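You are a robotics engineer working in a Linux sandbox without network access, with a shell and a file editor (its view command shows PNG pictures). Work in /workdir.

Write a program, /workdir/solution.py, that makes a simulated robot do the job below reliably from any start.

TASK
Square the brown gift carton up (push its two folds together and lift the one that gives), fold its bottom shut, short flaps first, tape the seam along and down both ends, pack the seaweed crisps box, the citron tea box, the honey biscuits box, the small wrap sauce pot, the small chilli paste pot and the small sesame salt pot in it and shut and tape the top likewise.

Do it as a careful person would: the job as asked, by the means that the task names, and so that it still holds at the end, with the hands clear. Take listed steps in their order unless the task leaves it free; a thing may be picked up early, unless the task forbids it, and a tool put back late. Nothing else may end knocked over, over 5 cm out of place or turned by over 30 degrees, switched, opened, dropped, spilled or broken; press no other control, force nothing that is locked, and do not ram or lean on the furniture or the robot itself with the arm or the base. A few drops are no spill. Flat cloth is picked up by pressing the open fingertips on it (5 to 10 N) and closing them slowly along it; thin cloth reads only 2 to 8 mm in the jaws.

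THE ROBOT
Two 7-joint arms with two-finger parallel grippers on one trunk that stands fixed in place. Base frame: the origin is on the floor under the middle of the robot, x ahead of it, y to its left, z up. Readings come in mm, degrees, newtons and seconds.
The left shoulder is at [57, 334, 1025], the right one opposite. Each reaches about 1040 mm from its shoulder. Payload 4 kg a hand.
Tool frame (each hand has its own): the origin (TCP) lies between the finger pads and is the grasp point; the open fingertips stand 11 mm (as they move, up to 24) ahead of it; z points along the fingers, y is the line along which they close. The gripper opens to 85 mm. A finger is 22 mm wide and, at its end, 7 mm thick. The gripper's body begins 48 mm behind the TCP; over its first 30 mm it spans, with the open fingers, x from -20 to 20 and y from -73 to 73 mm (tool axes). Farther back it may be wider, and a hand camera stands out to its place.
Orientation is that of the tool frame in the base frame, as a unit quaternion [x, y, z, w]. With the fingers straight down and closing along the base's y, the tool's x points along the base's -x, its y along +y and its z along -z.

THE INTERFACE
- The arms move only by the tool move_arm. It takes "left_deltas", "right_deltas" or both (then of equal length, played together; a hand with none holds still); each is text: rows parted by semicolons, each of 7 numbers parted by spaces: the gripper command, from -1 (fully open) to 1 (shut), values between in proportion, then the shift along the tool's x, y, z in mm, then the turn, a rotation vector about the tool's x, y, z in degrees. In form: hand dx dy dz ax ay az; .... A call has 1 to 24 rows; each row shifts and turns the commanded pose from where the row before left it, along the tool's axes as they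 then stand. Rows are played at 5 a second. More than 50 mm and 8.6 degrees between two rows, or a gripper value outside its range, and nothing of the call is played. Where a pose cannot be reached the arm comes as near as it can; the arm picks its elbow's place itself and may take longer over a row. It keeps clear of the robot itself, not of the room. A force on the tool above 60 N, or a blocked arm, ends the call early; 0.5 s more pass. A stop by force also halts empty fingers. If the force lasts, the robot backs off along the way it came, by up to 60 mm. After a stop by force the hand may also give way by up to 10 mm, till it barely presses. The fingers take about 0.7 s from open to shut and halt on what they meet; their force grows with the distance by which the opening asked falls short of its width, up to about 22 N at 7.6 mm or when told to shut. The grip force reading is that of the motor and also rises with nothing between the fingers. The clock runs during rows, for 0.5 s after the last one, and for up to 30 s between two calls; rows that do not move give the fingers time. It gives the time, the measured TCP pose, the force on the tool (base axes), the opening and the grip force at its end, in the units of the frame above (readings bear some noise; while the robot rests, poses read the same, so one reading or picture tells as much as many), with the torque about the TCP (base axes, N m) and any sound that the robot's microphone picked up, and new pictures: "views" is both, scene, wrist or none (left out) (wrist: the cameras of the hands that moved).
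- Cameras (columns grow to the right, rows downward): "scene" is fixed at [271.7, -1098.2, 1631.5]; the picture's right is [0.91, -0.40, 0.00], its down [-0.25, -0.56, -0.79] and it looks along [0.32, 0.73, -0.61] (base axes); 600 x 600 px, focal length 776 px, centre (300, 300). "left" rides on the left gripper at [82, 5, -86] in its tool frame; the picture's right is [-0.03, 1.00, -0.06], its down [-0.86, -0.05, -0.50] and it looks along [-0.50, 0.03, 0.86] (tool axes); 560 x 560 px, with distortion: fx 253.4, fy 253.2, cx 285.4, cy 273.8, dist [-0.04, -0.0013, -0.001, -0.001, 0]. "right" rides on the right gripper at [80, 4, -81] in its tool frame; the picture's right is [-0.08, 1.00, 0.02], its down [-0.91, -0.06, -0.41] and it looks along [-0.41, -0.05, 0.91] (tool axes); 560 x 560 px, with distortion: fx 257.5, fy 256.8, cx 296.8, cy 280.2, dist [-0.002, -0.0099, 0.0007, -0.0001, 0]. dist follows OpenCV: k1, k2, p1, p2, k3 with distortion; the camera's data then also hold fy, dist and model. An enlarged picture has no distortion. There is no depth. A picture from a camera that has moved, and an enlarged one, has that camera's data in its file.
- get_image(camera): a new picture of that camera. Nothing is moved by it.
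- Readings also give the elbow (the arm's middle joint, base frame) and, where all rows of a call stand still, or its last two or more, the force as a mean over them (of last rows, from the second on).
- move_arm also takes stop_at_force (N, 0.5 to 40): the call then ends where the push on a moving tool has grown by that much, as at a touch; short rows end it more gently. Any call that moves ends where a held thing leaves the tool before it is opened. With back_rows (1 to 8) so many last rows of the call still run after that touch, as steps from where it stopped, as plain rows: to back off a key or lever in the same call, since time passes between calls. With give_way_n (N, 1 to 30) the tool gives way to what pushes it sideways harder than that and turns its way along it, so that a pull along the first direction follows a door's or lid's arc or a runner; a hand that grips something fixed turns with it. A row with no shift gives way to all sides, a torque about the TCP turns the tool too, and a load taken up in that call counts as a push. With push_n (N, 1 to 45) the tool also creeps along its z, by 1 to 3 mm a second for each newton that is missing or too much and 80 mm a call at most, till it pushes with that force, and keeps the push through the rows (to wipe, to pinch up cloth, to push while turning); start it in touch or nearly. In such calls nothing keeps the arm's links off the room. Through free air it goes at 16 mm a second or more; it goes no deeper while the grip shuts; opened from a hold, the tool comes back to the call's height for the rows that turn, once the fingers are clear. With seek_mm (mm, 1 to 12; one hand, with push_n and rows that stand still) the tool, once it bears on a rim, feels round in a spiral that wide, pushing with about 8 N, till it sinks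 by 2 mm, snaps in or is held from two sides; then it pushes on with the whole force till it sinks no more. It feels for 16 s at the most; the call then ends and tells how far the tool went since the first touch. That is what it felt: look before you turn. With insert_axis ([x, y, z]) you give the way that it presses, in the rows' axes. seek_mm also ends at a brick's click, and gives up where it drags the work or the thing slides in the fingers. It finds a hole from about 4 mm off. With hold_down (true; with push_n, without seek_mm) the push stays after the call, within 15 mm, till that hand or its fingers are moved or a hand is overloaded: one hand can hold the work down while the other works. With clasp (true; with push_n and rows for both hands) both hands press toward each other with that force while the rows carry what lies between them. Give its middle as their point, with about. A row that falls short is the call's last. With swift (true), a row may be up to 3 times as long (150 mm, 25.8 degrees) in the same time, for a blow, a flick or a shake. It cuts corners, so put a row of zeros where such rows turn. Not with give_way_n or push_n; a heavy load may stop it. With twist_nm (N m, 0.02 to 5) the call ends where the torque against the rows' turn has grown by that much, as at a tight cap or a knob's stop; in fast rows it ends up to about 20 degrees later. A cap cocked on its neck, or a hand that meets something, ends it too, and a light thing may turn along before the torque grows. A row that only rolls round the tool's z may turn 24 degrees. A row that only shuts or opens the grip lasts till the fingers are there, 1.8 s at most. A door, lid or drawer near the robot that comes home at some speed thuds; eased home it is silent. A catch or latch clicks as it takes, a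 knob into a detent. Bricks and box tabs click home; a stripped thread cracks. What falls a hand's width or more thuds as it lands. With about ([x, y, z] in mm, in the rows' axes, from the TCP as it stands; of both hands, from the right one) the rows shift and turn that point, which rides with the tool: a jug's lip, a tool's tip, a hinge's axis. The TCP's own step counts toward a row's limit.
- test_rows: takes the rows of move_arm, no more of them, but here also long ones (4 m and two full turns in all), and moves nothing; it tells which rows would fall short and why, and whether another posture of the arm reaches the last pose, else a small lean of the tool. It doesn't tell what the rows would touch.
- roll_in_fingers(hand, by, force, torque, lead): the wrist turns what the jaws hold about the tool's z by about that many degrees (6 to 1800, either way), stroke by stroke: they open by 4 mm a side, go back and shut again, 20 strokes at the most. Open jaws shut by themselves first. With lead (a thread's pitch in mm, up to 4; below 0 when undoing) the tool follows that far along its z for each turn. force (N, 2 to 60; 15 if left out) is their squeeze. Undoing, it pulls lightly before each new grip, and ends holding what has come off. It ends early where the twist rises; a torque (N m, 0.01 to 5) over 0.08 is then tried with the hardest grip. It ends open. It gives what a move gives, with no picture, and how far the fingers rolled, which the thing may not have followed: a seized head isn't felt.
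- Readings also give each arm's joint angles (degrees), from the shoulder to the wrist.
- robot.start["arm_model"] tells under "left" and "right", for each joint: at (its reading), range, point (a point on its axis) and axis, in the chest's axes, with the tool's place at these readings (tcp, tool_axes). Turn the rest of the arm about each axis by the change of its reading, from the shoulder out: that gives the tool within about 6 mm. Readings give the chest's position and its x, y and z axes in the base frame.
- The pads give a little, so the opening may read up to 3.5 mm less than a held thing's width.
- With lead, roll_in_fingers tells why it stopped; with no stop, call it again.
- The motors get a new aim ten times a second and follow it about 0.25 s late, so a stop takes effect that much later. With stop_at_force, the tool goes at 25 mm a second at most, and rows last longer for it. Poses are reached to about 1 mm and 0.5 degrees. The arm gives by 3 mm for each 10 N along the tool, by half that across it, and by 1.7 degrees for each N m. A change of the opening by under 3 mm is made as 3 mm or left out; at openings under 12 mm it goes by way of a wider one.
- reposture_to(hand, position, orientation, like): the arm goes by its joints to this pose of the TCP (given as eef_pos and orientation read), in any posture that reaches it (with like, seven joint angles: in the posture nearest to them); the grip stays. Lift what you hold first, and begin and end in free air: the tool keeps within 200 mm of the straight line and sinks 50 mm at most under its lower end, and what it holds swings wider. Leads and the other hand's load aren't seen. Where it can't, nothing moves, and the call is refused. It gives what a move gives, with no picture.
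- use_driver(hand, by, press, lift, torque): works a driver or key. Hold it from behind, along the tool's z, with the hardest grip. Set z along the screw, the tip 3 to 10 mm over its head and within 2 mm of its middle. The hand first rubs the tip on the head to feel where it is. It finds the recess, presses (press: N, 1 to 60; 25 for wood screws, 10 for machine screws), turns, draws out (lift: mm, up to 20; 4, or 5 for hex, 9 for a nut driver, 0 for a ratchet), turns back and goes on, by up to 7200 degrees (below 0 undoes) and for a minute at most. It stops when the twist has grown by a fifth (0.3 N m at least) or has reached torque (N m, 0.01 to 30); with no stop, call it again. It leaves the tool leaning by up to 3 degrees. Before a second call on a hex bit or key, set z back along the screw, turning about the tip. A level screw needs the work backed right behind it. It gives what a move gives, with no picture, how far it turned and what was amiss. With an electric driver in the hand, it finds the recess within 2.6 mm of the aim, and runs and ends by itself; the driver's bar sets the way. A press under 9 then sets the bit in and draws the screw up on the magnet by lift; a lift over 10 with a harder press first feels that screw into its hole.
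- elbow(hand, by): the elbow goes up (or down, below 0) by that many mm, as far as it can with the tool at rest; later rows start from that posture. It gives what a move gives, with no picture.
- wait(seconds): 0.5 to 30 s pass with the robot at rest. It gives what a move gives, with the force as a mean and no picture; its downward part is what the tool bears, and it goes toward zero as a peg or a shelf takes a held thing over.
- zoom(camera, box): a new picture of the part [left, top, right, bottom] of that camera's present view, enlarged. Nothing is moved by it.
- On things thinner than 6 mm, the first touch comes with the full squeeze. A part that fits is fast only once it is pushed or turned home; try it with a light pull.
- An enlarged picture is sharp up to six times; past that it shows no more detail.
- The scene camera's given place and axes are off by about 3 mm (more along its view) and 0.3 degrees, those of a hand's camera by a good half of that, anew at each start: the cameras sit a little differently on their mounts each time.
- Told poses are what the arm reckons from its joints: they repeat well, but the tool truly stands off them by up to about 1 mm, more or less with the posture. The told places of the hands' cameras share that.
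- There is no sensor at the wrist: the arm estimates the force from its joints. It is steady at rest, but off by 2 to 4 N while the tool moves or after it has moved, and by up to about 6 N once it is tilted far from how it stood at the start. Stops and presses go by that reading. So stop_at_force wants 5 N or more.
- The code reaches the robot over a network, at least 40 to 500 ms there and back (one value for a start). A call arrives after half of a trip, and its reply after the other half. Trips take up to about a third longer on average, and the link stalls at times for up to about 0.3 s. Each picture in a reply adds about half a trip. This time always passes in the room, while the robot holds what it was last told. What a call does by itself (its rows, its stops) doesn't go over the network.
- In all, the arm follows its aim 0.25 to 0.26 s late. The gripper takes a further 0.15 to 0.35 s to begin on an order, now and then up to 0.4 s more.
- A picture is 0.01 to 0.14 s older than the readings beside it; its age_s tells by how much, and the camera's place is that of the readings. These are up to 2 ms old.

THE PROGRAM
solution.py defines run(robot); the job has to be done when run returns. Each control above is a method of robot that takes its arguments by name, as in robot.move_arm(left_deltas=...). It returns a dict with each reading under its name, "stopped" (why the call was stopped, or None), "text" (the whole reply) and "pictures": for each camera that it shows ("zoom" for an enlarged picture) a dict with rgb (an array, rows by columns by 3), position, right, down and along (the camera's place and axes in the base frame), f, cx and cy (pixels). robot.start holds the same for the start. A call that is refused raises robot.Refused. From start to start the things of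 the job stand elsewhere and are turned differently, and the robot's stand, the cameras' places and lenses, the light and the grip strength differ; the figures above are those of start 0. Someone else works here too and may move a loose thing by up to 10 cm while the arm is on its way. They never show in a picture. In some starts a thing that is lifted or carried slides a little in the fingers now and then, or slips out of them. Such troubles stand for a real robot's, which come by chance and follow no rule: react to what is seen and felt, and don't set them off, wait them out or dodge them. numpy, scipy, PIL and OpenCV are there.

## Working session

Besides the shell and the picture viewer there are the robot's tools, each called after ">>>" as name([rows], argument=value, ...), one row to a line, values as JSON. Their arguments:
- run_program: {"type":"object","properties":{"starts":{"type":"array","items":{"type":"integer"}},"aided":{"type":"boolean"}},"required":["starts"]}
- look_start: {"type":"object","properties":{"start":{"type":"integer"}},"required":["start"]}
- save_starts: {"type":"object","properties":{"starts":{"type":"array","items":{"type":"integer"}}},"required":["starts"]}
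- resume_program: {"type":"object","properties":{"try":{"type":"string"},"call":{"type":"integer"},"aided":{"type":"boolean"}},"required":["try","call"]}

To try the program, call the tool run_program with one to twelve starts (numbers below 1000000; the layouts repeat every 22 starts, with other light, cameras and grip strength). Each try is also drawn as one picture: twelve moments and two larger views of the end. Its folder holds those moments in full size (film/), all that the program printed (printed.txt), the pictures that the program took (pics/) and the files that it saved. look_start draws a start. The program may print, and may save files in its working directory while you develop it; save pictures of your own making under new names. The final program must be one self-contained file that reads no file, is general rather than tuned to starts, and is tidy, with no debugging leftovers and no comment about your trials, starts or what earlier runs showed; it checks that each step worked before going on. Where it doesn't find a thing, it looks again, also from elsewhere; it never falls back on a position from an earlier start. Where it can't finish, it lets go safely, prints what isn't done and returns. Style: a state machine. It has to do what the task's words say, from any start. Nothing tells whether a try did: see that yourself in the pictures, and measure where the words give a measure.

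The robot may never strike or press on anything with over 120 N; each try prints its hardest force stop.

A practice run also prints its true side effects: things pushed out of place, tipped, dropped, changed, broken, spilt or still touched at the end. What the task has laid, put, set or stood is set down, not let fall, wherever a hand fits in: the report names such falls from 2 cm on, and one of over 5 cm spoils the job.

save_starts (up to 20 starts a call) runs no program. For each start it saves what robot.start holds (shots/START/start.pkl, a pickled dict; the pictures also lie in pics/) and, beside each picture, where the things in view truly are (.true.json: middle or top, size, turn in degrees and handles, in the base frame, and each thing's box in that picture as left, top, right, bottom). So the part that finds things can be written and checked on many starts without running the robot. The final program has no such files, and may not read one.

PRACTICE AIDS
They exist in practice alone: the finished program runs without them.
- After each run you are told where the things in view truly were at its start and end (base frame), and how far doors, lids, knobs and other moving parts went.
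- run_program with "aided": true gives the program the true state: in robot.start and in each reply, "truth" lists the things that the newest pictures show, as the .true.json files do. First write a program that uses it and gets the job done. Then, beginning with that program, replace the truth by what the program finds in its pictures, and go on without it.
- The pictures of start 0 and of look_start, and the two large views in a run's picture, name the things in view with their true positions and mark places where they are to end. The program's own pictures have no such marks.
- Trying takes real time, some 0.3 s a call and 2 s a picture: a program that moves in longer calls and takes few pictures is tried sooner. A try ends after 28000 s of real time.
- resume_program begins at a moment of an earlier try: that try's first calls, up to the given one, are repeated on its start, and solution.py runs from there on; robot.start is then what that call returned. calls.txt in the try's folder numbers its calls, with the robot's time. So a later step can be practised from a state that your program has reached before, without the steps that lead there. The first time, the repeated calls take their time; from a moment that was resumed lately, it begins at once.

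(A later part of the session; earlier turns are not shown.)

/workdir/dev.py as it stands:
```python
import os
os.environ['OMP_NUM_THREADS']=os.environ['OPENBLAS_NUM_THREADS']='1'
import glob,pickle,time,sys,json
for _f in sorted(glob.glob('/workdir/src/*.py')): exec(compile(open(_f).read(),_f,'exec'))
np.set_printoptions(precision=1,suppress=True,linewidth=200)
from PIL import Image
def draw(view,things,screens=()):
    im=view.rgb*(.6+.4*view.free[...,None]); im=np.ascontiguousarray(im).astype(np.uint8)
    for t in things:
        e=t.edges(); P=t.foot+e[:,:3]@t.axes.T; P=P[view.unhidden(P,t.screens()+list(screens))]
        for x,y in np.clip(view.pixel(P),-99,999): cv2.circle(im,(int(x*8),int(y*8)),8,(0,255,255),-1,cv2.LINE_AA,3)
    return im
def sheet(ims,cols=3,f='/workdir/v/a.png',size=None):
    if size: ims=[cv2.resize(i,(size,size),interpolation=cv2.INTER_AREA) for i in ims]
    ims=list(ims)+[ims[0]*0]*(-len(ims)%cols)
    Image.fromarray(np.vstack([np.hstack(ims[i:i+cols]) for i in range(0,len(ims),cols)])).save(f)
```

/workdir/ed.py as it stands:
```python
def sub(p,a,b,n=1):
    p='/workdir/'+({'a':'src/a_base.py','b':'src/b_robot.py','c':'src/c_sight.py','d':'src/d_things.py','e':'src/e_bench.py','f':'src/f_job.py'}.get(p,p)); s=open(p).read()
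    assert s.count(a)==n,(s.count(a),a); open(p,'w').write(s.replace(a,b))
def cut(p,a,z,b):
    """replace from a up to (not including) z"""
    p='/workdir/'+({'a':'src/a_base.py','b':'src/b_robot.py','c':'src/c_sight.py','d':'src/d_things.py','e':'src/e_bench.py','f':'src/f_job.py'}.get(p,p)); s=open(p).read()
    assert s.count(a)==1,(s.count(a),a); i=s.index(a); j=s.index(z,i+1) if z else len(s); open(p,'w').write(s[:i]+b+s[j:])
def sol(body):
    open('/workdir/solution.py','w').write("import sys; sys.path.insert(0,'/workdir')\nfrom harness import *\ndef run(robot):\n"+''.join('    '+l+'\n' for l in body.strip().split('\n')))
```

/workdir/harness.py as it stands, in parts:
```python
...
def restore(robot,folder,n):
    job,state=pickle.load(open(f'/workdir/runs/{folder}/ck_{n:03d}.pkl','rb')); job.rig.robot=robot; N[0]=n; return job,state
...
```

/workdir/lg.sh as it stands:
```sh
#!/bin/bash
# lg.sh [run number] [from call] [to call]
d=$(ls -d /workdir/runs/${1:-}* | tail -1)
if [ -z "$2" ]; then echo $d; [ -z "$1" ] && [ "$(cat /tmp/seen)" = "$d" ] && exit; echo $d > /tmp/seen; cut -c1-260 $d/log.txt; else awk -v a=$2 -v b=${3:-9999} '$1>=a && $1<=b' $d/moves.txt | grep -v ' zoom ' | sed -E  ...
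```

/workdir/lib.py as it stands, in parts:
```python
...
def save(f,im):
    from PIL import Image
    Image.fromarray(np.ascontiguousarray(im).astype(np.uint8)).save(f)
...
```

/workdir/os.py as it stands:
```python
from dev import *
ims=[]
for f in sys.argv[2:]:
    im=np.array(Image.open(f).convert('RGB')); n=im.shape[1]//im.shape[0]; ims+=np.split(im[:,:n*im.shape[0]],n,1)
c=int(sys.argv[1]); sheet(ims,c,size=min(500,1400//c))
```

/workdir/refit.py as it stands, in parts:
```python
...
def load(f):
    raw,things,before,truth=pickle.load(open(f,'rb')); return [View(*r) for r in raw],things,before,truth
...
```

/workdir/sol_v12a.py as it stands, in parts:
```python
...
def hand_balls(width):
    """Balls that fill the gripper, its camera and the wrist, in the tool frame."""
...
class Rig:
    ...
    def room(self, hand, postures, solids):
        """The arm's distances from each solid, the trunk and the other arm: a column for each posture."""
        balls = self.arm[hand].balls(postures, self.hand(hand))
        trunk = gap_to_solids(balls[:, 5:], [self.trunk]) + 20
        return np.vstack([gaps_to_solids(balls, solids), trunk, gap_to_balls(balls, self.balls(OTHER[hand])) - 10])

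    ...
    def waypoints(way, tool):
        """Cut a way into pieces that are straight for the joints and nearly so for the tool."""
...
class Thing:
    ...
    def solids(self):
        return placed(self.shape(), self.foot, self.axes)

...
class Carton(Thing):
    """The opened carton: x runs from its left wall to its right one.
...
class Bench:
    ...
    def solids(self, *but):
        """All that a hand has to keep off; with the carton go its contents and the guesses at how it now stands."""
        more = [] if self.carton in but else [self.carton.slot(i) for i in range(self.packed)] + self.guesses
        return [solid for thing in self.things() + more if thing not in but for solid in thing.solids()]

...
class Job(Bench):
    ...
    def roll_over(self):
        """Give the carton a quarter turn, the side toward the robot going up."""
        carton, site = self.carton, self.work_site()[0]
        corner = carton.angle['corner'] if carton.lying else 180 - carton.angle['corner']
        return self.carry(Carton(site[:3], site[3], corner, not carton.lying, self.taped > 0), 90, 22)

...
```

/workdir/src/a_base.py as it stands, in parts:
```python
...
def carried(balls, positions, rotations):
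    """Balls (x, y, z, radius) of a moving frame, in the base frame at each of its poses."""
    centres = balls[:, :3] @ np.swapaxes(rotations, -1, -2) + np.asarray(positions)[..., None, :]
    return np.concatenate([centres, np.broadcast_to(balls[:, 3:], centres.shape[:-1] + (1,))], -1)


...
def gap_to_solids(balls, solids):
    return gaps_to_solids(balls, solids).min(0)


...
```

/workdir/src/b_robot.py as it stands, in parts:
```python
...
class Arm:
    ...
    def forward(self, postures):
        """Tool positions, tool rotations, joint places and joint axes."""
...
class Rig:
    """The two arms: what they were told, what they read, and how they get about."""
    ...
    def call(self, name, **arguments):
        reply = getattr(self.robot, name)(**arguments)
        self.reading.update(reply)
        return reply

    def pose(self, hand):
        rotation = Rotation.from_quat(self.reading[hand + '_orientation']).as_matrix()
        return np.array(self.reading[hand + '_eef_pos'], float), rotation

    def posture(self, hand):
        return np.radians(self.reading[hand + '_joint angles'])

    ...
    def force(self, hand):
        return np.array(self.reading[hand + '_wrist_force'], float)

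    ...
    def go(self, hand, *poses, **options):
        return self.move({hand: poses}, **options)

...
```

```bash
cd /workdir && ./lg.sh
```

```text
/workdir/runs/078_start110
0 SURVEY t=0 real=0
  survey ble 0.48 ard 0.40 ray 0.59 gun 0.38 ton 0.47 pot 0.73 pot 0.65 pot 0.55 box 0.68 box 0.62 box 0.62
12 MAKE_ROOM t=28 real=29
   18 confirm flat carton [706.7 -311.1 733.3] -91.7 s=0.42 err [3.5 -1.2 -2.7]
25 INSPECT t=53 real=57
   31 locate flat carton [713.2 -294.2 733.3] -87.3 s=0.50 err [-0. -1.3 -2.7]
31 MAKE_ROOM t=63 real=67
31 OPEN_UP t=63 real=69
   37 confirm flat carton [710.6 -293.6 737.] -87.2 s=0.39 err [-2.6 -0.7 1.]
50 INSPECT t=120 real=144
   58 locate carton [712.7 -281.1 735.3] -87.2 s=0.40 r=-2 n=-8 f=2 c=24 err [0.7 -1.6 -2.8] lw=24.6 rw=24.6
58 SQUARE_UP t=138 real=163
   66 confirm carton [725.2 -278.3 735.3] -84.2 s=0.31 r=-2 n=-8 f=2 c=24 err [13.7 1.2 -2.3] rw=24.6
75 INSPECT t=193 real=221
   84 locate carton [708.3 -208.5 735.3] -86.5 s=0.38 l=3 n=-10 c=86 err [-1.2 0.5 -1.4] lw=87.4 rw=87.4
84 ROLL_OVER t=217 real=251
  P 86 moveNone lw=87.4 rw=87.4 [-3.5 0.9 2.7] y-0 [3.5 1.5 166.7] l lag[0.1 -0.2 -0.2] F[0.6 1.3 0.] r lag[0.1 0.2 0.] F[0.6 0.6 0.9]
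   REFUSED reposture_to right it found no way there; nothing moved
  P 88 reporight lw=87.4 rw=87.4 [-3.5 0.9 2.7] y-0 [3.5 1.5 166.7] l lag[-0. -0.1 -0.1] F[1.9 3.2 -1.7] r lag[53.7 88.9 20.3] F[-1. -0. 2.2]
   REFUSED reposture_to right it found no way there; nothing moved
  P 90 reporight lw=87.4 rw=87.4 [-3.5 0.9 2.7] y-0 [3.5 1.5 166.7] l lag[-0.1 -0.1 -0.1] F[1.7 2.4 -1.3] r lag[8.1 16.3 -18.8] F[-0.3 4.3 2.3]
  P 92 reporight lw=87.4 rw=87.4 [-3.5 0.9 2.7] y-0 [3.5 1.5 166.7] l lag[-0.1 -0.1 -0.1] F[1.7 2.4 -1.2] r lag[-11.9 -9.6 -31.8] F[-1.2 4. 2.8]
  P 94 reporight lw=87.4 rw=87.4 [-3.5 0.9 2.7] y-0 [3.5 1.5 166.7] l lag[-0.1 -0.1 -0.2] F[1.6 1.9 -1.2] r lag[49.5 94.5 -80.3] F[-0.5 2. 2.9]
  P 96 moveNone lw=87.4 rw=87.4 [-3.5 0.9 2.7] y-0 [3.5 1.5 166.7] l lag[-0. -0.1 -0.2] F[1.6 2. -1.3] r lag[-0.2 -0.1 0.] F[-0.2 2.2 2.9]
  P 98 repoleft lw=87.4 rw=87.4 [-3.5 0.9 2.7] y-0 [3.5 1.5 166.7] l lag[-3.9 99.6 -108.7] F[0.7 1.7 -1.6] r lag[-0.2 -0.1 0.] F[0. 3.8 3.3]
   100 confirm carton [713.5 -212.1 735.3] -85.8 s=0.22 l=3 n=-10 c=86 err [4. -3.1 -1.4] lw=87.4 rw=87.4
  P 102 moveNone lw=87.4 rw=87.4 [-3.5 0.9 2.7] y-0 [3.5 1.5 166.7] l lag[0.3 -0.4 -0.7] F[0.7 -0.2 -1.] r lag[-0.7 0.1 -0.6] F[-1.3 2.4 2.1]
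  P 104 moveNone lw=90 rw=90 [0.7 3.7 2.7] y-0 [0.7 3.7 166.7] l lag[-6.6 2.5 -0.6] F[-9.8 1.4 0.5] r lag[8.2 0.8 0.1] F[6.4 2.2 2.2]
  P 106 moveNone lw=91.4 rw=91.4 [10.7 -112.2 138.7] y-4 [17. 40.7 195.7] l lag[-6.7 3.2 -1.4] F[-7.4 0.9 -1.4] r lag[7.5 -0.7 -0.6] F[7.5 2.4 0.4]
  P 108 moveNone lw=91.3 rw=91.3 [12.6 -129.3 144.7] y-4 [22.5 33.4 146.7] l lag[-6.9 3. -1.8] F[-10.2 2.5 -0.9] r lag[7.8 -0.9 -0.2] F[9.7 3.2 1.2]
  P 110 moveNone lw=91.1 rw=91.1 [12.6 -130.3 127.7] y-4 [21.5 33.4 127.7] l lag[0.2 -0.6 0.3] F[-1. 0.9 0.1] r lag[0.3 -0. -0.5] F[-0.6 2.4 1.]
  P 112 moveNone lw=91.1 rw=91.1 [12.6 -130.3 127.7] y-4 l lag[-0.4 -0.5 -0.2] F[-0.2 -0.9 0.1] r lag[0.7 -0.5 -0.1] F[-2.1 1.5 0.5]
112 !ROLL_OVER t=261 real=300
```

```bash
cd /workdir && cat > solution.py <<'EOF'
from PIL import Image
def run(robot):
    r=robot.get_image(camera='scene')
    Image.fromarray(r['pictures']['scene']['rgb']).save('now.png')
    for t in r['truth']:
        if t['name'].endswith('wall') or t['name'].endswith('carton'): print(t['name'],t['centre'],t.get('now'))
    for h in ('left','right'): print(h,robot.start[h+'_eef_pos'],robot.start[h+'_joint angles'])
EOF
```

```text
(no output)
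```

>>> resume_program(try="077_start110", call=90, aided=true)

```text
start 110: the program ran to its end; ended at 243 s after 1 calls; force stops 0; side effects: none; picture: runs/079_start110/film.png
truly, at the start (base frame, mm): brown gift carton middle [706.0, -230.0, 738.0], turned -92.0 degrees; seaweed crisps box middle [714.0, 94.0, 758.0], turned -153.0 degrees; brown gift carton inside top [667.0, -229.0, 820.0], turned -92.0 degrees; citron tea box middle [692.0, 20.0, 758.0], turned 162.0 degrees; honey biscuits box middle [742.0, 186.0, 758.0], turned 159.0 degrees; small wrap sauce pot middle [634.0, 134.0, 758.0], turned 110.0 degrees; small chilli paste pot middle [665.0, 199.0, 758.0], turned 37.0 degrees; small sesame salt pot middle [613.0, 52.0, 758.0], turned 158.0 degrees; brown gift carton left bottom flap middle [625.0, -202.0, 745.0], turned to 0.0 degrees (shut 90.0, open 0.0); brown gift carton front bottom flap middle [620.0, -227.0, 738.0], turned to 0.0 degrees (shut 90.0, open 0.0); goods tray middle [682.0, 112.0, 742.0], turned 169.0 degrees; brown gift carton back bottom flap middle [614.0, -387.0, 748.0], turned to 0.0 degrees (shut 90.0, open 0.0); brown gift carton right bottom flap middle [617.0, -412.0, 741.0], turned to -0.0 degrees (shut 90.0, open 0.0); brown gift carton left wall middle [707.0, -205.0, 745.0], turned to 2.0 degrees (shut 90.0, open 0.0); brown gift carton back wall middle [701.0, -390.0, 748.0], turned to 178.0 degrees (shut 90.0, open 0.0); brown gift carton right wall middle [700.0, -415.0, 741.0], turned to 2.0 degrees (shut 90.0, open 0.0)
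truly, at the end (base frame, mm): brown gift carton middle [732.0, -171.0, 738.0], turned -82.0 degrees; seaweed crisps box middle [714.0, 94.0, 758.0], turned -153.0 degrees; brown gift carton inside top [692.0, -176.0, 820.0], turned -82.0 degrees; citron tea box middle [692.0, 20.0, 758.0], turned 162.0 degrees; honey biscuits box middle [742.0, 186.0, 758.0], turned 159.0 degrees; small wrap sauce pot middle [634.0, 134.0, 758.0], turned 110.0 degrees; small chilli paste pot middle [665.0, 199.0, 758.0], turned 37.0 degrees; small sesame salt pot middle [613.0, 52.0, 758.0], turned 158.0 degrees; brown gift carton right bottom flap middle [671.0, -332.0, 805.0], turned to 0.4 degrees (shut 90.0, open 0.0); brown gift carton right wall middle [753.0, -321.0, 805.0], turned to 56.1 degrees (shut 90.0, open 0.0); brown gift carton back bottom flap middle [658.0, -271.0, 874.0], turned to 1.6 degrees (shut 90.0, open 0.0); brown gift carton back wall middle [744.0, -259.0, 875.0], turned to 123.9 degrees (shut 90.0, open 0.0); brown gift carton right top flap middle [834.0, -309.0, 805.0], turned to -0.0 degrees (shut 90.0, open 0.0); brown gift carton back top flap middle [829.0, -247.0, 875.0], turned to 0.0 degrees (shut 90.0, open 0.0); brown gift carton left bottom flap middle [641.0, -121.0, 808.0], turned to 0.0 degrees (shut 90.0, open 0.0); red tape gun middle [733.0, -570.0, 765.0], turned -33.0 degrees
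truly, parts that move: brown gift carton left bottom flap turns from 90 (shut) to 0 (open) degrees: 0 at the start, 0 to 0 on the way, 0 at the end; brown gift carton front bottom flap turns from 90 (shut) to 0 (open) degrees: 0 at the start, 0 to 0 on the way, -0 at the end; brown gift carton back bottom flap turns from 90 (shut) to 0 (open) degrees: 0 at the start, 0 to 1.6 on the way, 1.6 at the end; brown gift carton right bottom flap turns from 90 (shut) to 0 (open) degrees: -0 at the start, -0 to 0.4 on the way, 0.4 at the end; brown gift carton left wall turns from 90 (shut) to 0 (open) degrees: 2 at the start, 2 to 87.5 on the way, 87.3 at the end; brown gift carton back wall turns from 90 (shut) to 0 (open) degrees: 178 at the start, 45 to 178 on the way, 123.9 at the end; brown gift carton right wall turns from 90 (shut) to 0 (open) degrees: 2 at the start, 2 to 135 on the way, 56.1 at the end; brown gift carton right top flap turns from 90 (shut) to 0 (open) degrees: -0 at the start, -0 to -0 on the way, -0 at the end
brown gift carton [732.0, -171.0, 738.0] None
brown gift carton right wall [753.0, -321.0, 805.0] 56.1
brown gift carton back wall [744.0, -259.0, 875.0] 123.9
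left [592.2, -39.2, 1014.2] [-4.6, 32.8, -42.9, 99.5, -6.2, 10.8, 36.5]
right [716.3, -386.6, 904.4] [-48.8, 75.8, -33.3, 70.7, 119.1, -68.1, 41.9]
```

>>> resume_program(try="077_start110", call=89, aided=true)

```text
start 110: the program ran to its end; ended at 239 s after 1 calls; force stops 0; side effects: none; picture: runs/080_start110/film.png
truly, at the start (base frame, mm): brown gift carton middle [706.0, -230.0, 738.0], turned -92.0 degrees; seaweed crisps box middle [714.0, 94.0, 758.0], turned -153.0 degrees; brown gift carton inside top [667.0, -229.0, 820.0], turned -92.0 degrees; citron tea box middle [692.0, 20.0, 758.0], turned 162.0 degrees; honey biscuits box middle [742.0, 186.0, 758.0], turned 159.0 degrees; small wrap sauce pot middle [634.0, 134.0, 758.0], turned 110.0 degrees; small chilli paste pot middle [665.0, 199.0, 758.0], turned 37.0 degrees; small sesame salt pot middle [613.0, 52.0, 758.0], turned 158.0 degrees; brown gift carton left bottom flap middle [625.0, -202.0, 745.0], turned to 0.0 degrees (shut 90.0, open 0.0); brown gift carton front bottom flap middle [620.0, -227.0, 738.0], turned to 0.0 degrees (shut 90.0, open 0.0); goods tray middle [682.0, 112.0, 742.0], turned 169.0 degrees; brown gift carton back bottom flap middle [614.0, -387.0, 748.0], turned to 0.0 degrees (shut 90.0, open 0.0); brown gift carton right bottom flap middle [617.0, -412.0, 741.0], turned to -0.0 degrees (shut 90.0, open 0.0); brown gift carton left wall middle [707.0, -205.0, 745.0], turned to 2.0 degrees (shut 90.0, open 0.0); brown gift carton back wall middle [701.0, -390.0, 748.0], turned to 178.0 degrees (shut 90.0, open 0.0); brown gift carton right wall middle [700.0, -415.0, 741.0], turned to 2.0 degrees (shut 90.0, open 0.0)
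truly, at the end (base frame, mm): brown gift carton middle [710.0, -204.0, 738.0], turned -87.0 degrees; seaweed crisps box middle [714.0, 94.0, 758.0], turned -153.0 degrees; brown gift carton inside top [671.0, -206.0, 820.0], turned -87.0 degrees; citron tea box middle [692.0, 20.0, 758.0], turned 162.0 degrees; honey biscuits box middle [742.0, 186.0, 758.0], turned 159.0 degrees; small wrap sauce pot middle [634.0, 134.0, 758.0], turned 110.0 degrees; small chilli paste pot middle [665.0, 199.0, 758.0], turned 37.0 degrees; small sesame salt pot middle [613.0, 52.0, 758.0], turned 158.0 degrees; brown gift carton back bottom flap middle [624.0, -216.0, 902.0], turned to 0.0 degrees (shut 90.0, open 0.0); brown gift carton right bottom flap middle [634.0, -319.0, 820.0], turned to -0.0 degrees (shut 90.0, open 0.0); brown gift carton back wall middle [711.0, -211.0, 902.0], turned to 92.7 degrees (shut 90.0, open 0.0); brown gift carton right wall middle [717.0, -314.0, 820.0], turned to 87.3 degrees (shut 90.0, open 0.0); brown gift carton left bottom flap middle [622.0, -106.0, 820.0], turned to 0.0 degrees (shut 90.0, open 0.0); brown gift carton left wall middle [704.0, -101.0, 820.0], turned to 87.3 degrees (shut 90.0, open 0.0); brown gift carton back top flap middle [797.0, -206.0, 902.0], turned to 0.0 degrees (shut 90.0, open 0.0); brown gift carton right top flap middle [799.0, -309.0, 820.0], turned to -0.0 degrees (shut 90.0, open 0.0)
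truly, parts that move: brown gift carton left bottom flap turns from 90 (shut) to 0 (open) degrees: 0 at the start, 0 to 0 on the way, 0 at the end; brown gift carton front bottom flap turns from 90 (shut) to 0 (open) degrees: 0 at the start, 0 to 0 on the way, -0 at the end; brown gift carton back bottom flap turns from 90 (shut) to 0 (open) degrees: 0 at the start, 0 to 0 on the way, 0 at the end; brown gift carton right bottom flap turns from 90 (shut) to 0 (open) degrees: -0 at the start, -0 to -0 on the way, -0 at the end; brown gift carton left wall turns from 90 (shut) to 0 (open) degrees: 2 at the start, 2 to 87.5 on the way, 87.3 at the end; brown gift carton back wall turns from 90 (shut) to 0 (open) degrees: 178 at the start, 45 to 178 on the way, 92.7 at the end; brown gift carton right wall turns from 90 (shut) to 0 (open) degrees: 2 at the start, 2 to 135 on the way, 87.3 at the end; brown gift carton right top flap turns from 90 (shut) to 0 (open) degrees: -0 at the start, -0 to -0 on the way, -0 at the end
brown gift carton [710.0, -204.0, 738.0] None
brown gift carton back wall [711.0, -211.0, 902.0] 92.7
brown gift carton right wall [717.0, -314.0, 820.0] 87.3
brown gift carton left wall [704.0, -101.0, 820.0] 87.3
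left [592.2, -39.1, 1014.2] [-4.6, 32.8, -42.9, 99.5, -6.2, 10.8, 36.5]
right [617.3, -342.3, 984.1] [-30.8, 56.5, 0.3, 123.9, 63.7, -98.2, 50.3]
```

```bash
cd /workdir && ./py os.py 2 runs/080_start110/now.png runs/079_start110/now.png
```

```text
(no output)
```

View /workdir/v/a.png

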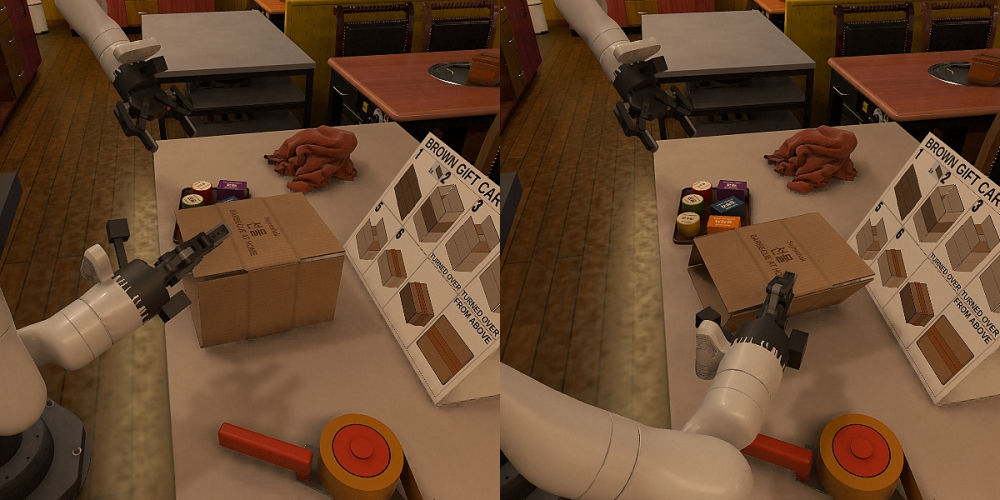

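```bash
cd /workdir && sed -n 1,150p src/b_robot.py && ./py - <<'EOF'
from ed import *
sol("""
rig=Rig(robot); rig.opening['right']=30
def show(tag):
    r=rig.call('get_image',camera='scene')
    log(tag,r['time'],rig.pose('right')[0],rig.force('right'),[(t['centre'],t.get('now')) for t in r['truth'] if t['name'].endswith(('carton','back wall'))])
q0=rig.posture('right'); q1=np.radians([-48.8, 75.8, -33.3, 70.7, 119.1, -68.1, 41.9])
job,_=restore(robot,'078_start110',84); rig.arm=job.rig.arm
way=np.linspace(q0,q1,9); P,R=rig.arm['right'].forward(way)[:2]
show('start')
for p,r in zip(P[1:],R[1:]):
    rig.go('right',(p,r)); show('')
for i in (0,-1,0,-1):
    r=rig.call('reposture_to',hand='right',position=P[i].tolist(),like=np.degrees(way[i]).tolist(),orientation=Rotation.from_matrix(R[i]).as_quat().tolist()); show('repo')
log(r['text'])
""")
EOF
```

```text
# ---------------------------------------------------------------- the robot

EYE = np.array([81, 4, -83])
NO_BALLS = np.empty((0, 4))
WORST_MERIT = -70


def fingertip(width):
    """How far the fingertips stand ahead of the TCP at this opening."""
    return np.sqrt(57.15 ** 2 - (width / 2 - 5) ** 2) - 32.6


def touching(point, axes, push, width=0):
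    """The pose in which the fingertips, centred on the point, reach just as far as it along the push."""
    lead = 11 * abs(axes[:, 0] @ push) + (width / 2 + 7) * abs(axes[:, 1] @ push)
    return point - lead * push - fingertip(width) * axes[:, 2], axes


def hand_balls(width):
    """Balls that fill the gripper, its camera and the wrist, in the tool frame."""
    pad, tip = width / 2, fingertip(width)
    knuckle, joint = np.array([pad + 25, tip - 50]), np.array([55 + pad / 6, -63 - 0.565 * pad])
    half = [(x, pad + 3.5, tip - 3.5, 3.5) for x in (-7.5, 7.5)]
    half += [(x, pad + 6.5, tip - back, 6.5) for x in (-4.5, 4.5) for back in (12, 22, 32)]
    half += [(x, *place, 8) for x in (-7, 7) for place in np.linspace(knuckle, joint, 4)]
    half += [(0, pad + 14, tip - 44, 11), (0, 18, -68, 20), (0, 35, -85, 20), (45, 20, -156, 28)]
    half += [(-41, 8, -94, 13), (-41, 8, -112, 13)]
    middle = [(0, 0, -108, 38), (85, 0, -101, 22), (62, 0, -132, 18), (58, 0, -156, 24)]
    middle += [(0, 0, -back, 47) for back in (150, 190, 230, 270)]
    return np.array(half + [(x, -y, z, r) for x, y, z, r in half] + middle, float)


class Arm:
    """Kinematics of one arm; postures are rows of joint angles in radians."""

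    def __init__(self, model, chest):
        self.rest = np.radians(model['at'])
        self.low, self.high = np.radians(model['range']).T
        self.low[:3], self.high[[0, 2]] = np.radians([-130, -30, -140]), np.radians([130, 140])
        self.points, self.tcp = np.array(model['point']) + chest, np.array(model['tcp']) + chest
        self.axes, self.shoulder = unit(model['axis']), self.points[1]
        self.tool = Rotation.from_matrix(np.array(model['tool_axes']).T).as_matrix()
        self.cross = np.array([np.cross(np.eye(3), axis) for axis in self.axes])

    def stretch(self, pose):
        """By how much the wrist would lie beyond the arm's reach."""
        return norm(pose[0] - 310 * pose[1][..., 2] - self.shoulder) - 728

    def forward(self, postures):
        """Tool positions, tool rotations, joint places and joint axes."""
        change = (np.atleast_2d(postures) - self.rest)[..., None, None]
        spins = np.eye(3) + np.sin(change) * self.cross + (1 - np.cos(change)) * (self.cross @ self.cross)
        rotation, offset = np.tile(np.eye(3), (len(change), 1, 1)), 0.0
        places, axes = np.empty((2, len(change), 7, 3))
        for i in range(7):
            places[:, i], axes[:, i] = rotation @ self.points[i] + offset, rotation @ self.axes[i]
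            rotation = rotation @ spins[:, i]
            offset = places[:, i] - rotation @ self.points[i]
        return rotation @ self.tcp + offset, rotation @ self.tool, places, axes

    def solve(self, postures, pose, rounds):
        """Draw the postures to the pose; gives them and how far each falls short."""
        for left in range(rounds, -1, -1):
            tool, rotation, places, axes = self.forward(postures)
            spin = Rotation.from_matrix(pose[1] @ rotation.transpose(0, 2, 1)).as_rotvec()
            error = np.hstack([(pose[0] - tool) / 300, spin])
            if not left or norm(error).max() < 1e-3:
                return postures, 300 * norm(error)
            jacobian = np.concatenate([np.cross(axes, tool[:, None] - places) / 300, axes], 2)
            damped = jacobian.transpose(0, 2, 1) @ jacobian + 2e-3 * np.eye(6)
            move = (jacobian @ np.linalg.solve(damped, error[..., None]))[..., 0]
            postures = postures + move * np.minimum(1, 0.5 / (np.abs(move).max(1, keepdims=True) + 1e-9))

    def ease(self, postures, short, flipped=False):
        """Degrees to spare before a joint's end, a stretched elbow, a locked wrist or a low elbow."""
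        spare = np.degrees(np.minimum(postures - self.low, self.high - postures)).min(1)
        elbow_height = self.forward(postures)[2][:, 3, 2] - self.shoulder[2]
        bends = np.degrees(np.abs(postures))
        wrist = np.hypot(np.where(flipped, 0, bends[:, 5]), 0.25 * (bends[:, 4] - 90))
        spare = np.min([spare, bends[:, 3] - 15, wrist + 3, (elbow_height + 40) / 6], 0)
        return np.where(short < 3, np.minimum(spare, 30), -50 - short)

    def follow(self, poses, seeds=None):
        """Ways of the joints through the poses, and the ease of each, the easiest first."""
        if seeds is None:
            seeds = np.random.default_rng(0).uniform([-1.5, .2, -1.5, .5, -3, -2, -3], [1.5, 1.4, 1.5, 2.2, 3, 2, 3], (90, 7))
        postures, short = self.solve(np.atleast_2d(seeds), poses[0], 35)
        postures = (postures + np.pi) % (2 * np.pi) - np.pi
        ease = self.ease(postures, short)
        keep = np.argsort(-ease)[:max(1, (ease > 0).sum())]
        ways, ease = [postures[keep]], ease[keep]
        for pose in fill_in([poses], 50, 14)[0]:
            postures, short = self.solve(ways[-1], pose, 5)
            ways.append(postures)
            ease = np.minimum(ease, self.ease(postures, short, postures[:, 5] * ways[-2][:, 5] < 0))
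        order = np.argsort(-ease)
        return np.stack(ways, 1)[order], ease[order]

    def detours(self, ways):
        """By how much the tool's path along each way is longer than the straight line."""
        tool = self.forward(ways.reshape(-1, 7))[0].reshape(*ways.shape[:-1], 3)
        return norm(np.diff(tool, axis=-2)).sum(-1) - norm(tool[..., -1, :] - tool[..., 0, :])

    def balls(self, postures, hand):
        """Balls that fill the arm and the hand at each posture."""
        tool, rotation, places, _ = self.forward(postures)
        links = np.concatenate([np.linspace(places[:, a], places[:, b], 7, axis=1) for a, b in ((1, 3), (3, 5))], 1)
        links = np.concatenate([links, np.full(links.shape[:2] + (1,), 56.0)], 2)
        return np.concatenate([links, carried(hand, tool, rotation)], 1)


class Rig:
    """The two arms: what they were told, what they read, and how they get about."""

    def __init__(self, robot):
        self.robot, self.start, self.reading = robot, robot.start, dict(robot.start)
        chest = np.array(robot.start['chest position'])
        self.arm = {h: Arm(robot.start['arm_model'][h], chest) for h in HANDS}
        self.trunk = block(chest - 500 * UP, (300, 900, 960))
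        self.aim = {h: self.pose(h) for h in HANDS}
        self.opening = {h: self.width(h) for h in HANDS}
        self.load = dict.fromkeys(HANDS, NO_BALLS)
        self.random = np.random.default_rng(0)

    def call(self, name, **arguments):
        reply = getattr(self.robot, name)(**arguments)
        self.reading.update(reply)
        return reply

    def pose(self, hand):
        rotation = Rotation.from_quat(self.reading[hand + '_orientation']).as_matrix()
        return np.array(self.reading[hand + '_eef_pos'], float), rotation

    def posture(self, hand):
        return np.radians(self.reading[hand + '_joint angles'])

    def width(self, hand):
        return float(np.clip(self.reading[hand + '_width'], 0, 85))

    def force(self, hand):
        return np.array(self.reading[hand + '_wrist_force'], float)

    def lag(self, hand, point=np.zeros(3)):
        """How far a point of the tool is held back from its aim: a fine measure of contact."""
        (position, axes), (aim, aim_axes) = self.pose(hand), self.aim[hand]
        return position + axes @ point - aim - aim_axes @ point

    def hand(self, hand):
        return np.vstack([hand_balls(self.width(hand)), self.load[hand]])
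```

>>> resume_program(try="077_start110", call=89, aided=true)

```text
start 110: the program crashed; ended at 239 s after 1 calls; force stops 0; side effects: none; picture: runs/081_start110/film.png
truly, at the start (base frame, mm): brown gift carton middle [706.0, -230.0, 738.0], turned -92.0 degrees; seaweed crisps box middle [714.0, 94.0, 758.0], turned -153.0 degrees; brown gift carton inside top [667.0, -229.0, 820.0], turned -92.0 degrees; citron tea box middle [692.0, 20.0, 758.0], turned 162.0 degrees; honey biscuits box middle [742.0, 186.0, 758.0], turned 159.0 degrees; small wrap sauce pot middle [634.0, 134.0, 758.0], turned 110.0 degrees; small chilli paste pot middle [665.0, 199.0, 758.0], turned 37.0 degrees; small sesame salt pot middle [613.0, 52.0, 758.0], turned 158.0 degrees; brown gift carton left bottom flap middle [625.0, -202.0, 745.0], turned to 0.0 degrees (shut 90.0, open 0.0); brown gift carton front bottom flap middle [620.0, -227.0, 738.0], turned to 0.0 degrees (shut 90.0, open 0.0); goods tray middle [682.0, 112.0, 742.0], turned 169.0 degrees; brown gift carton back bottom flap middle [614.0, -387.0, 748.0], turned to 0.0 degrees (shut 90.0, open 0.0); brown gift carton right bottom flap middle [617.0, -412.0, 741.0], turned to -0.0 degrees (shut 90.0, open 0.0); brown gift carton left wall middle [707.0, -205.0, 745.0], turned to 2.0 degrees (shut 90.0, open 0.0); brown gift carton back wall middle [701.0, -390.0, 748.0], turned to 178.0 degrees (shut 90.0, open 0.0); brown gift carton right wall middle [700.0, -415.0, 741.0], turned to 2.0 degrees (shut 90.0, open 0.0)
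truly, at the end (base frame, mm): brown gift carton middle [710.0, -204.0, 738.0], turned -87.0 degrees; seaweed crisps box middle [714.0, 94.0, 758.0], turned -153.0 degrees; citron tea box middle [692.0, 20.0, 758.0], turned 162.0 degrees; honey biscuits box middle [742.0, 186.0, 758.0], turned 159.0 degrees; small wrap sauce pot middle [634.0, 134.0, 758.0], turned 110.0 degrees; small chilli paste pot middle [665.0, 199.0, 758.0], turned 37.0 degrees; small sesame salt pot middle [613.0, 52.0, 758.0], turned 158.0 degrees; brown gift carton back bottom flap middle [624.0, -216.0, 902.0], turned to 0.0 degrees (shut 90.0, open 0.0); brown gift carton right bottom flap middle [634.0, -319.0, 820.0], turned to -0.0 degrees (shut 90.0, open 0.0); brown gift carton back wall middle [711.0, -211.0, 902.0], turned to 92.7 degrees (shut 90.0, open 0.0); brown gift carton right wall middle [717.0, -314.0, 820.0], turned to 87.3 degrees (shut 90.0, open 0.0); brown gift carton left bottom flap middle [622.0, -106.0, 820.0], turned to 0.0 degrees (shut 90.0, open 0.0); brown gift carton left wall middle [704.0, -101.0, 820.0], turned to 87.3 degrees (shut 90.0, open 0.0); brown gift carton back top flap middle [797.0, -206.0, 902.0], turned to 0.0 degrees (shut 90.0, open 0.0); brown gift carton right top flap middle [799.0, -309.0, 820.0], turned to -0.0 degrees (shut 90.0, open 0.0); brown gift carton left top flap middle [786.0, -96.0, 820.0], turned to 0.0 degrees (shut 90.0, open 0.0)
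truly, parts that move: brown gift carton left bottom flap turns from 90 (shut) to 0 (open) degrees: 0 at the start, 0 to 0 on the way, 0 at the end; brown gift carton front bottom flap turns from 90 (shut) to 0 (open) degrees: 0 at the start, 0 to 0 on the way, 0 at the end; brown gift carton back bottom flap turns from 90 (shut) to 0 (open) degrees: 0 at the start, 0 to 0 on the way, 0 at the end; brown gift carton right bottom flap turns from 90 (shut) to 0 (open) degrees: -0 at the start, -0 to -0 on the way, -0 at the end; brown gift carton left wall turns from 90 (shut) to 0 (open) degrees: 2 at the start, 2 to 87.3 on the way, 87.3 at the end; brown gift carton back wall turns from 90 (shut) to 0 (open) degrees: 178 at the start, 92.7 to 178 on the way, 92.7 at the end; brown gift carton right wall turns from 90 (shut) to 0 (open) degrees: 2 at the start, 2 to 87.3 on the way, 87.3 at the end; brown gift carton back top flap turns from 90 (shut) to 0 (open) degrees: 0 at the start, 0 to 0 on the way, 0 at the end
Traceback (most recent call last):
  File "solution.py", line 11, in run
    show('start')
    ~~~~^^^^^^^^^
  File "solution.py", line 7, in show
    log(tag,r['time'],rig.pose('right')[0],rig.force('right'),[(t['centre'],t.get('now')) for t in r['truth'] if t['name'].endswith(('carton','back wall'))])
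            ~^^^^^^^^
KeyError: 'time'
```

```bash
cd /workdir && ./lg.sh
```

```text
/workdir/runs/081_start110cut: /workdir/runs/081_start110/log.txt: No such file or directory
```

```bash
cd /workdir && sed -i "s/log(tag,r\['time'\]/log(tag,rig.reading['time']/" solution.py
```

```text
(no output)
```

>>> resume_program(try="077_start110", call=89, aided=true)

```text
start 110: the program ran to its end; ended at 263 s after 25 calls; force stops 0; side effects: gift carton back bottom is still touched; picture: runs/082_start110/film.png
truly, at the start (base frame, mm): brown gift carton middle [706.0, -230.0, 738.0], turned -92.0 degrees; seaweed crisps box middle [714.0, 94.0, 758.0], turned -153.0 degrees; brown gift carton inside top [667.0, -229.0, 820.0], turned -92.0 degrees; citron tea box middle [692.0, 20.0, 758.0], turned 162.0 degrees; honey biscuits box middle [742.0, 186.0, 758.0], turned 159.0 degrees; small wrap sauce pot middle [634.0, 134.0, 758.0], turned 110.0 degrees; small chilli paste pot middle [665.0, 199.0, 758.0], turned 37.0 degrees; small sesame salt pot middle [613.0, 52.0, 758.0], turned 158.0 degrees; brown gift carton left bottom flap middle [625.0, -202.0, 745.0], turned to 0.0 degrees (shut 90.0, open 0.0); brown gift carton front bottom flap middle [620.0, -227.0, 738.0], turned to 0.0 degrees (shut 90.0, open 0.0); goods tray middle [682.0, 112.0, 742.0], turned 169.0 degrees; brown gift carton back bottom flap middle [614.0, -387.0, 748.0], turned to 0.0 degrees (shut 90.0, open 0.0); brown gift carton right bottom flap middle [617.0, -412.0, 741.0], turned to -0.0 degrees (shut 90.0, open 0.0); brown gift carton left wall middle [707.0, -205.0, 745.0], turned to 2.0 degrees (shut 90.0, open 0.0); brown gift carton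 back wall middle [701.0, -390.0, 748.0], turned to 178.0 degrees (shut 90.0, open 0.0); brown gift carton right wall middle [700.0, -415.0, 741.0], turned to 2.0 degrees (shut 90.0, open 0.0)
truly, at the end (base frame, mm): brown gift carton middle [701.0, -181.0, 738.0], turned -58.0 degrees; seaweed crisps box middle [714.0, 94.0, 758.0], turned -153.0 degrees; citron tea box middle [692.0, 21.0, 758.0], turned 162.0 degrees; honey biscuits box middle [742.0, 186.0, 758.0], turned 159.0 degrees; small wrap sauce pot middle [634.0, 134.0, 758.0], turned 110.0 degrees; small chilli paste pot middle [665.0, 199.0, 758.0], turned 37.0 degrees; small sesame salt pot middle [613.0, 52.0, 758.0], turned 158.0 degrees; brown gift carton back bottom flap middle [687.0, -322.0, 854.0], turned to 1.7 degrees (shut 90.0, open 0.0); brown gift carton right bottom flap middle [717.0, -362.0, 795.0], turned to 0.1 degrees (shut 90.0, open 0.0); brown gift carton back wall middle [760.0, -277.0, 855.0], turned to 134.9 degrees (shut 90.0, open 0.0); brown gift carton right wall middle [787.0, -319.0, 795.0], turned to 45.1 degrees (shut 90.0, open 0.0); brown gift carton back top flap middle [834.0, -231.0, 855.0], turned to 0.0 degrees (shut 90.0, open 0.0); brown gift carton right top flap middle [857.0, -276.0, 795.0], turned to -0.0 degrees (shut 90.0, open 0.0); red tape gun middle [733.0, -570.0, 765.0], turned -33.0 degrees; brown gift carton front bottom flap middle [628.0, -226.0, 738.0], turned to 0.0 degrees (shut 90.0, open 0.0); brown gift carton left wall middle [675.0, -138.0, 798.0], turned to 45.1 degrees (shut 90.0, open 0.0)
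truly, parts that move: brown gift carton left bottom flap turns from 90 (shut) to 0 (open) degrees: 0 at the start, 0 to 0 on the way, 0 at the end; brown gift carton front bottom flap turns from 90 (shut) to 0 (open) degrees: 0 at the start, 0 to 0 on the way, 0 at the end; brown gift carton back bottom flap turns from 90 (shut) to 0 (open) degrees: 0 at the start, 0 to 1.8 on the way, 1.7 at the end; brown gift carton right bottom flap turns from 90 (shut) to 0 (open) degrees: -0 at the start, -0 to 0.1 on the way, 0.1 at the end; brown gift carton left wall turns from 90 (shut) to 0 (open) degrees: 2 at the start, 2 to 88.4 on the way, 45.1 at the end; brown gift carton back wall turns from 90 (shut) to 0 (open) degrees: 178 at the start, 91.6 to 178 on the way, 134.9 at the end; brown gift carton right wall turns from 90 (shut) to 0 (open) degrees: 2 at the start, 2 to 88.4 on the way, 45.1 at the end; brown gift carton back top flap turns from 90 (shut) to 0 (open) degrees: 0 at the start, 0 to 0 on the way, 0 at the end
```

```bash
cd /workdir && ./lg.sh | head -20
```

```text
/workdir/runs/082_start110
start 238.9 [617.3 -342.3 984.1] [0.5 -0.3 0.6] [([710.0, -204.0, 738.0], None), ([711.0, -211.0, 902.0], 92.7)]
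 240.2 [624.6 -324.4 977.7] [2. 0.4 2.6] [([710.0, -204.0, 738.0], None), ([711.0, -211.0, 902.0], 92.7)]
 241.2 [631.1 -312.2 969.7] [2.3 -1.3 1.5] [([710.0, -204.0, 738.0], None), ([711.0, -211.0, 902.0], 92.7)]
 242.4 [637.3 -305.7 961.9] [2.4 1.6 2.5] [([710.0, -204.0, 738.0], None), ([711.0, -211.0, 902.0], 92.7)]
 243.5 [645.4 -306.6 952.6] [1.5 1.5 3.1] [([710.0, -204.0, 738.0], None), ([710.0, -209.0, 902.0], 92.0)]
 244.5 [656.9 -313.6 941.7] [2. 1.8 4.1] [([710.0, -204.0, 738.0], None), ([710.0, -208.0, 902.0], 91.6)]
 245.7 [673.2 -329.3 931.5] [0.2 1.2 6.4] [([713.0, -204.0, 738.0], None), ([714.0, -213.0, 901.0], 93.5)]
 246.9 [692.7 -353.4 917.1] [0.3 1.5 3.8] [([726.0, -170.0, 738.0], None), ([733.0, -239.0, 886.0], 115.5)]
 248.2 [715.9 -387. 904.3] [2.1 2.3 2.7] [([726.0, -170.0, 738.0], None), ([736.0, -254.0, 878.0], 121.6)]
repo 251.5 [617.1 -343.3 984.7] [3.4 -0.8 1.4] [([726.0, -170.0, 738.0], None), ([736.0, -254.0, 878.0], 121.6)]
repo 255.2 [716.6 -386.7 904.4] [2.1 3. 3.] [([700.0, -178.0, 738.0], None), ([758.0, -277.0, 853.0], 136.0)]
repo 259.0 [617.5 -342.7 985.2] [1.9 1.3 2.] [([700.0, -178.0, 738.0], None), ([751.0, -265.0, 866.0], 129.2)]
repo 262.7 [716.4 -386.6 904.4] [3.3 2.1 2.8] [([701.0, -181.0, 738.0], None), ([760.0, -277.0, 855.0], 134.9)]
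time: 262.7
left_eef_pos: [592.3, -39.2, 1014.2]
left_orientation: [0.806, -0.421, 0.368, 0.192]
left_wrist_force: [1.1, 0.0, 0.4]
left_wrist_torque: [0.0, -0.19, 0.16]
left_width: 84.8
```

```bash
cd /workdir && cat > t1.py <<'EOF'
from dev import *
job,_=pickle.load(open('runs/078_start110/ck_084.pkl','rb')); rig=job.rig; arm=rig.arm['right']
q0=np.radians([-30.8, 56.5, 0.3, 123.9, 63.7, -98.2, 50.3]); q1=np.radians([-48.8, 75.8, -33.3, 70.7, 119.1, -68.1, 41.9])
way=np.linspace(q0,q1,9); P,R=arm.forward(way)[:2]
C=Carton((710.5,-207.5,736.2),-87,87.3)
H=hand_balls(30)
for q,p,r in zip(way,P,R):
    B=carried(H,p,r); g=np.array([gap_to_solids(b[None],C.solids()) for b in B]).ravel()
    print(p,'z',r[:,2].round(2),'y',r[:,1].round(2),'gap %.1f'%g.min(),H[g.argmin()],B[g.argmin()],'est %.1f'%gap_to_solids(B,job.carton.solids()))
print(job.carton.angle)
EOF
./py t1.py; ./lg.sh 078 84 100 | grep -v get_ | cut -c1-200; sed -n 75,140p src/a_base.py; cat runs/077_start110/pics/110_zoom.json | head -c 600
```

```text
[ 617.3 -343.   984.7] z [0.8 0.5 0.1] y [ 0.3 -0.6  0.8] gap 37.5 [ -7.  -45.8 -41.4   8. ] [ 574.3 -342.   939.8    8. ] est 36.4
[ 624.8 -325.   977.5] z [0.8 0.6 0.1] y [ 0.3 -0.6  0.8] gap 22.4 [ -7.  -45.8 -41.4   8. ] [ 583.6 -329.6  931.3    8. ] est 22.3
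[ 631.  -312.3  970.2] z [0.7 0.7 0.2] y [ 0.3 -0.5  0.8] gap 10.6 [ -7.  -51.7 -56.4   8. ] [ 580.4 -330.4  915.3    8. ] est 9.1
[ 637.6 -305.8  961.9] z [0.6 0.8 0.2] y [ 0.3 -0.4  0.8] gap 2.2 [ -7.  -45.8 -41.4   8. ] [ 602.6 -321.5  913.     8. ] est -0.2
[ 646.2 -305.9  952.3] z [0.6 0.8 0.1] y [ 0.3 -0.3  0.9] gap -2.0 [  7.  -45.8 -41.4   8. ] [ 604.2 -320.7  908.9    8. ] est -3.5
[ 657.8 -313.4  941.3] z [0.5 0.9 0.1] y [ 0.3 -0.3  0.9] gap -4.2 [  7.  -40.  -26.3   8. ] [ 628.3 -321.9  903.9    8. ] est -6.0
[ 673.4 -328.7  929.2] z [0.5 0.9 0.1] y [ 0.2 -0.2  1. ] gap -1.5 [ -4.5 -21.5  11.7   6.5] [ 678.5 -316.6  908.1    6.5] est -0.3
[ 693.1 -352.8  916.7] z [0.5 0.9 0. ] y [ 0.1 -0.1  1. ] gap 5.6 [  7.5 -18.5  20.2   3.5] [ 693.9 -329.9  900.     3.5] est 2.9
[ 716.3 -386.5  904.6] z [ 0.5  0.8 -0.1] y [0.1 0.  1. ] gap 43.0 [  7.5 -18.5  20.2   3.5] [ 718.8 -365.5  885.8    3.5] est 40.5
{'left': np.float64(3.0), 'right': np.float64(-1.0), 'near': np.float64(-10.0), 'far': np.float64(0.0), 'corner': np.float64(86.0)}
85 move call:7 r p[519.7 -299.7 1014.3] lag[0.2 -0.1 0.] F[0.6 -0.6 0.9] w30.5/0.0 
87 repo call:7 r p[611.5 -347.8 1034.6] lag F[-0.1 1. 2.2] w30.5/0.0 
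89 repo call:7 r p[628.4 -355.4 1016.] lag F[4.3 0.6 2.3] w30.5/0.1 
91 repo call:7 r p[617.7 -343.9 984.6] lag F[3.9 1.4 2.8] w30.5/0.0 
93 repo call:7 r p[714.6 -387.2 904.5] lag F[2. 0.6 2.9] w30.5/0.0 
95 move call:7 l p[593.4 -40. 1014.1] lag[-0.1 0. -0.2] F[2.1 -1.5 -1.3] w29.5/0.0 
97 repo call:7 l p[692.7 -30.1 905.6] lag F[1.7 -0.6 -1.6] w29.5/0.0 


def block(centre, size, axes=np.eye(3)):
    return Solid(np.asarray(centre, float), axes, np.asarray(size, float) / 2)


def placed(solids, position, axes):
    return [Solid(position + axes @ s.centre, axes @ s.axes, s.half) for s in solids]


def carried(balls, positions, rotations):
    """Balls (x, y, z, radius) of a moving frame, in the base frame at each of its poses."""
    centres = balls[:, :3] @ np.swapaxes(rotations, -1, -2) + np.asarray(positions)[..., None, :]
    return np.concatenate([centres, np.broadcast_to(balls[:, 3:], centres.shape[:-1] + (1,))], -1)


def gaps_to_solids(balls, solids):
    """For each solid, the least gap of each set of balls, up to 150."""
    gaps, centres = np.full((len(solids), *balls.shape[:-2]), 150.0), balls.reshape(-1, 4)[:, :3]
    low, high, reach = centres.min(0), centres.max(0), 150 + balls[..., 3].max()
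    for i, solid in enumerate(solids):
        if norm(solid.centre - np.clip(solid.centre, low, high)) < reach + norm(solid.half):
            outside = np.abs((balls[..., :3] - solid.centre) @ solid.axes) - solid.half
            distance = norm(np.maximum(outside, 0)) + np.minimum(outside.max(-1), 0)
            gaps[i] = (distance - balls[..., 3]).min(-1, initial=150)
    return gaps


def gap_to_solids(balls, solids):
    return gaps_to_solids(balls, solids).min(0)


def gap_to_balls(balls, others):
    a, b = balls[..., :3], others[:, :3]
    distance = np.sqrt(np.abs((a * a).sum(-1)[..., None] + (b * b).sum(-1) - 2 * a @ b.T))
    return (distance - balls[..., 3:] - others[:, 3]).min((-1, -2), initial=150)


def pose_change(a, b):
    """Shift and rotation vector (degrees) that lead from pose a to pose b, in the axes of a."""
    return a[1].T @ (b[0] - a[0]), np.degrees(Rotation.from_matrix(a[1].T @ b[1]).as_rotvec())


def fill_in(paths, step, twist):
    """Subdivide equally long lists of poses in step with each other; their first poses are left out."""
    filled = [[] for _ in paths]
    for i in range(len(paths[0]) - 1):
        changes = [pose_change(path[i], path[i + 1]) for path in paths]
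        count = max(1, int(np.ceil(max(max(norm(d) / step, norm(r) / twist) for d, r in changes))))
        shares = np.arange(1, count + 1)[:, None] / count
        for out, path, (shift, spin) in zip(filled, paths, changes):
            position, axes = path[i]
            spins = Rotation.from_rotvec(np.radians(spin) * shares).as_matrix()
            out += zip(position + shares * (axes @ shift), axes @ spins)
    return filled


def shifted(pose, offset):
    return pose[0] + offset, pose[1]


def backed(pose, distance):
    """The pose drawn back along its own z axis."""
    return shifted(pose, -distance * pose[1][:, 2])


{"position": [589.3, -27.1, 1130.0], "right": [-0.8273, -0.5609, 0.0296], "down": [-0.5158, 0.7378, -0.4354], "along": [0.2224, -0.3755, -0.8998], "f": 404.3, "cx": 283.8, "cy": 350.4, "age_s": 0.026}
```

```bash
cd /workdir && Q=1 ./lg.sh 078 84 94 | grep -v get_ | cut -c1-200; cat > t1.py <<'EOF'
from dev import *
job,_=pickle.load(open('runs/078_start110/ck_084.pkl','rb')); rig=job.rig; arm=rig.arm['right']
class Stop(Exception): pass
def jaws(s,**k):
    for h,w in k.items(): s.opening[h]=w; s.reading[h+'_width']=w
Rig.jaws=jaws
def travel(s,hand,way,pose):
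    T=arm.forward(way)[0]; stops=list(s.waypoints(way,T)); room=s.room(hand,way,job.solids()).min(0)
    for i in range(len(way)):
        if i%4==0 or i in stops: print(i,'*'*(i in stops),T[i],np.degrees(way[i]),'%.0f'%room[i])
    raise Stop
Rig.travel=travel
try: job.roll_over()
except Stop: pass
EOF
./py t1.py
```

```text
85 move call:7 r p[519.7 -299.7 1014.3] lag[0.2 -0.1 0.] F[0.6 -0.6 0.9] w30.5/0.0 q[-80 26 -83 129 25 4 9] 
87 repo call:7 r p[611.5 -347.8 1034.6] lag F[-0.1 1. 2.2] w30.5/0.0 q[-72 47 -66 126 48 -25 35] 
89 repo call:7 r p[628.4 -355.4 1016.] lag F[4.3 0.6 2.3] w30.5/0.1 q[-68 59 -56 124 59 -41 52] 
91 repo call:7 r p[617.7 -343.9 984.6] lag F[3.9 1.4 2.8] w30.5/0.0 q[-64 71 -47 122 72 -57 67] 
93 repo call:7 r p[714.6 -387.2 904.5] lag F[2. 0.6 2.9] w30.5/0.0 q[-49 76 -33 71 119 -68 42] 
0  [ 519.9 -299.4 1015. ] [-79.8  26.4 -83.3 129.1  25.    3.6   9.3] 104
4  [ 570.2 -324.9 1032.7] [-76.5  35.8 -75.7 127.7  34.8  -9.1  21.5] 109
8  [ 605.3 -344.7 1036.1] [-73.2  45.3 -68.  126.3  44.6 -21.7  33.7] 111
12  [ 624.6 -354.7 1025.8] [-69.9  54.7 -60.4 124.9  54.4 -34.4  45.9] 94
16  [ 627.  -352.6 1004.8] [-66.6  64.2 -52.8 123.5  64.2 -47.   58. ] 63
19 * [ 617.3 -343.5  984.8] [-64.1  71.3 -47.  122.5  71.6 -56.5  67.2] 37
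20  [ 627.6 -347.5  985.6] [-63.2  71.6 -46.3 119.2  74.7 -57.2  65.6] 37
24  [ 661.  -358.9  981.7] [-59.7  72.9 -43.5 106.4  87.1 -59.7  59. ] 41
28  [ 685.1 -366.4  964.7] [-56.2  74.1 -40.6  93.5  99.5 -62.2  52.5] 43
32  [ 703.2 -375.7  934.5] [-52.6  75.4 -37.7  80.6 111.9 -64.8  46. ] 32
35 * [ 714.7 -387.7  905. ] [-50.   76.3 -35.6  71.  121.2 -66.7  41.1] 28
```

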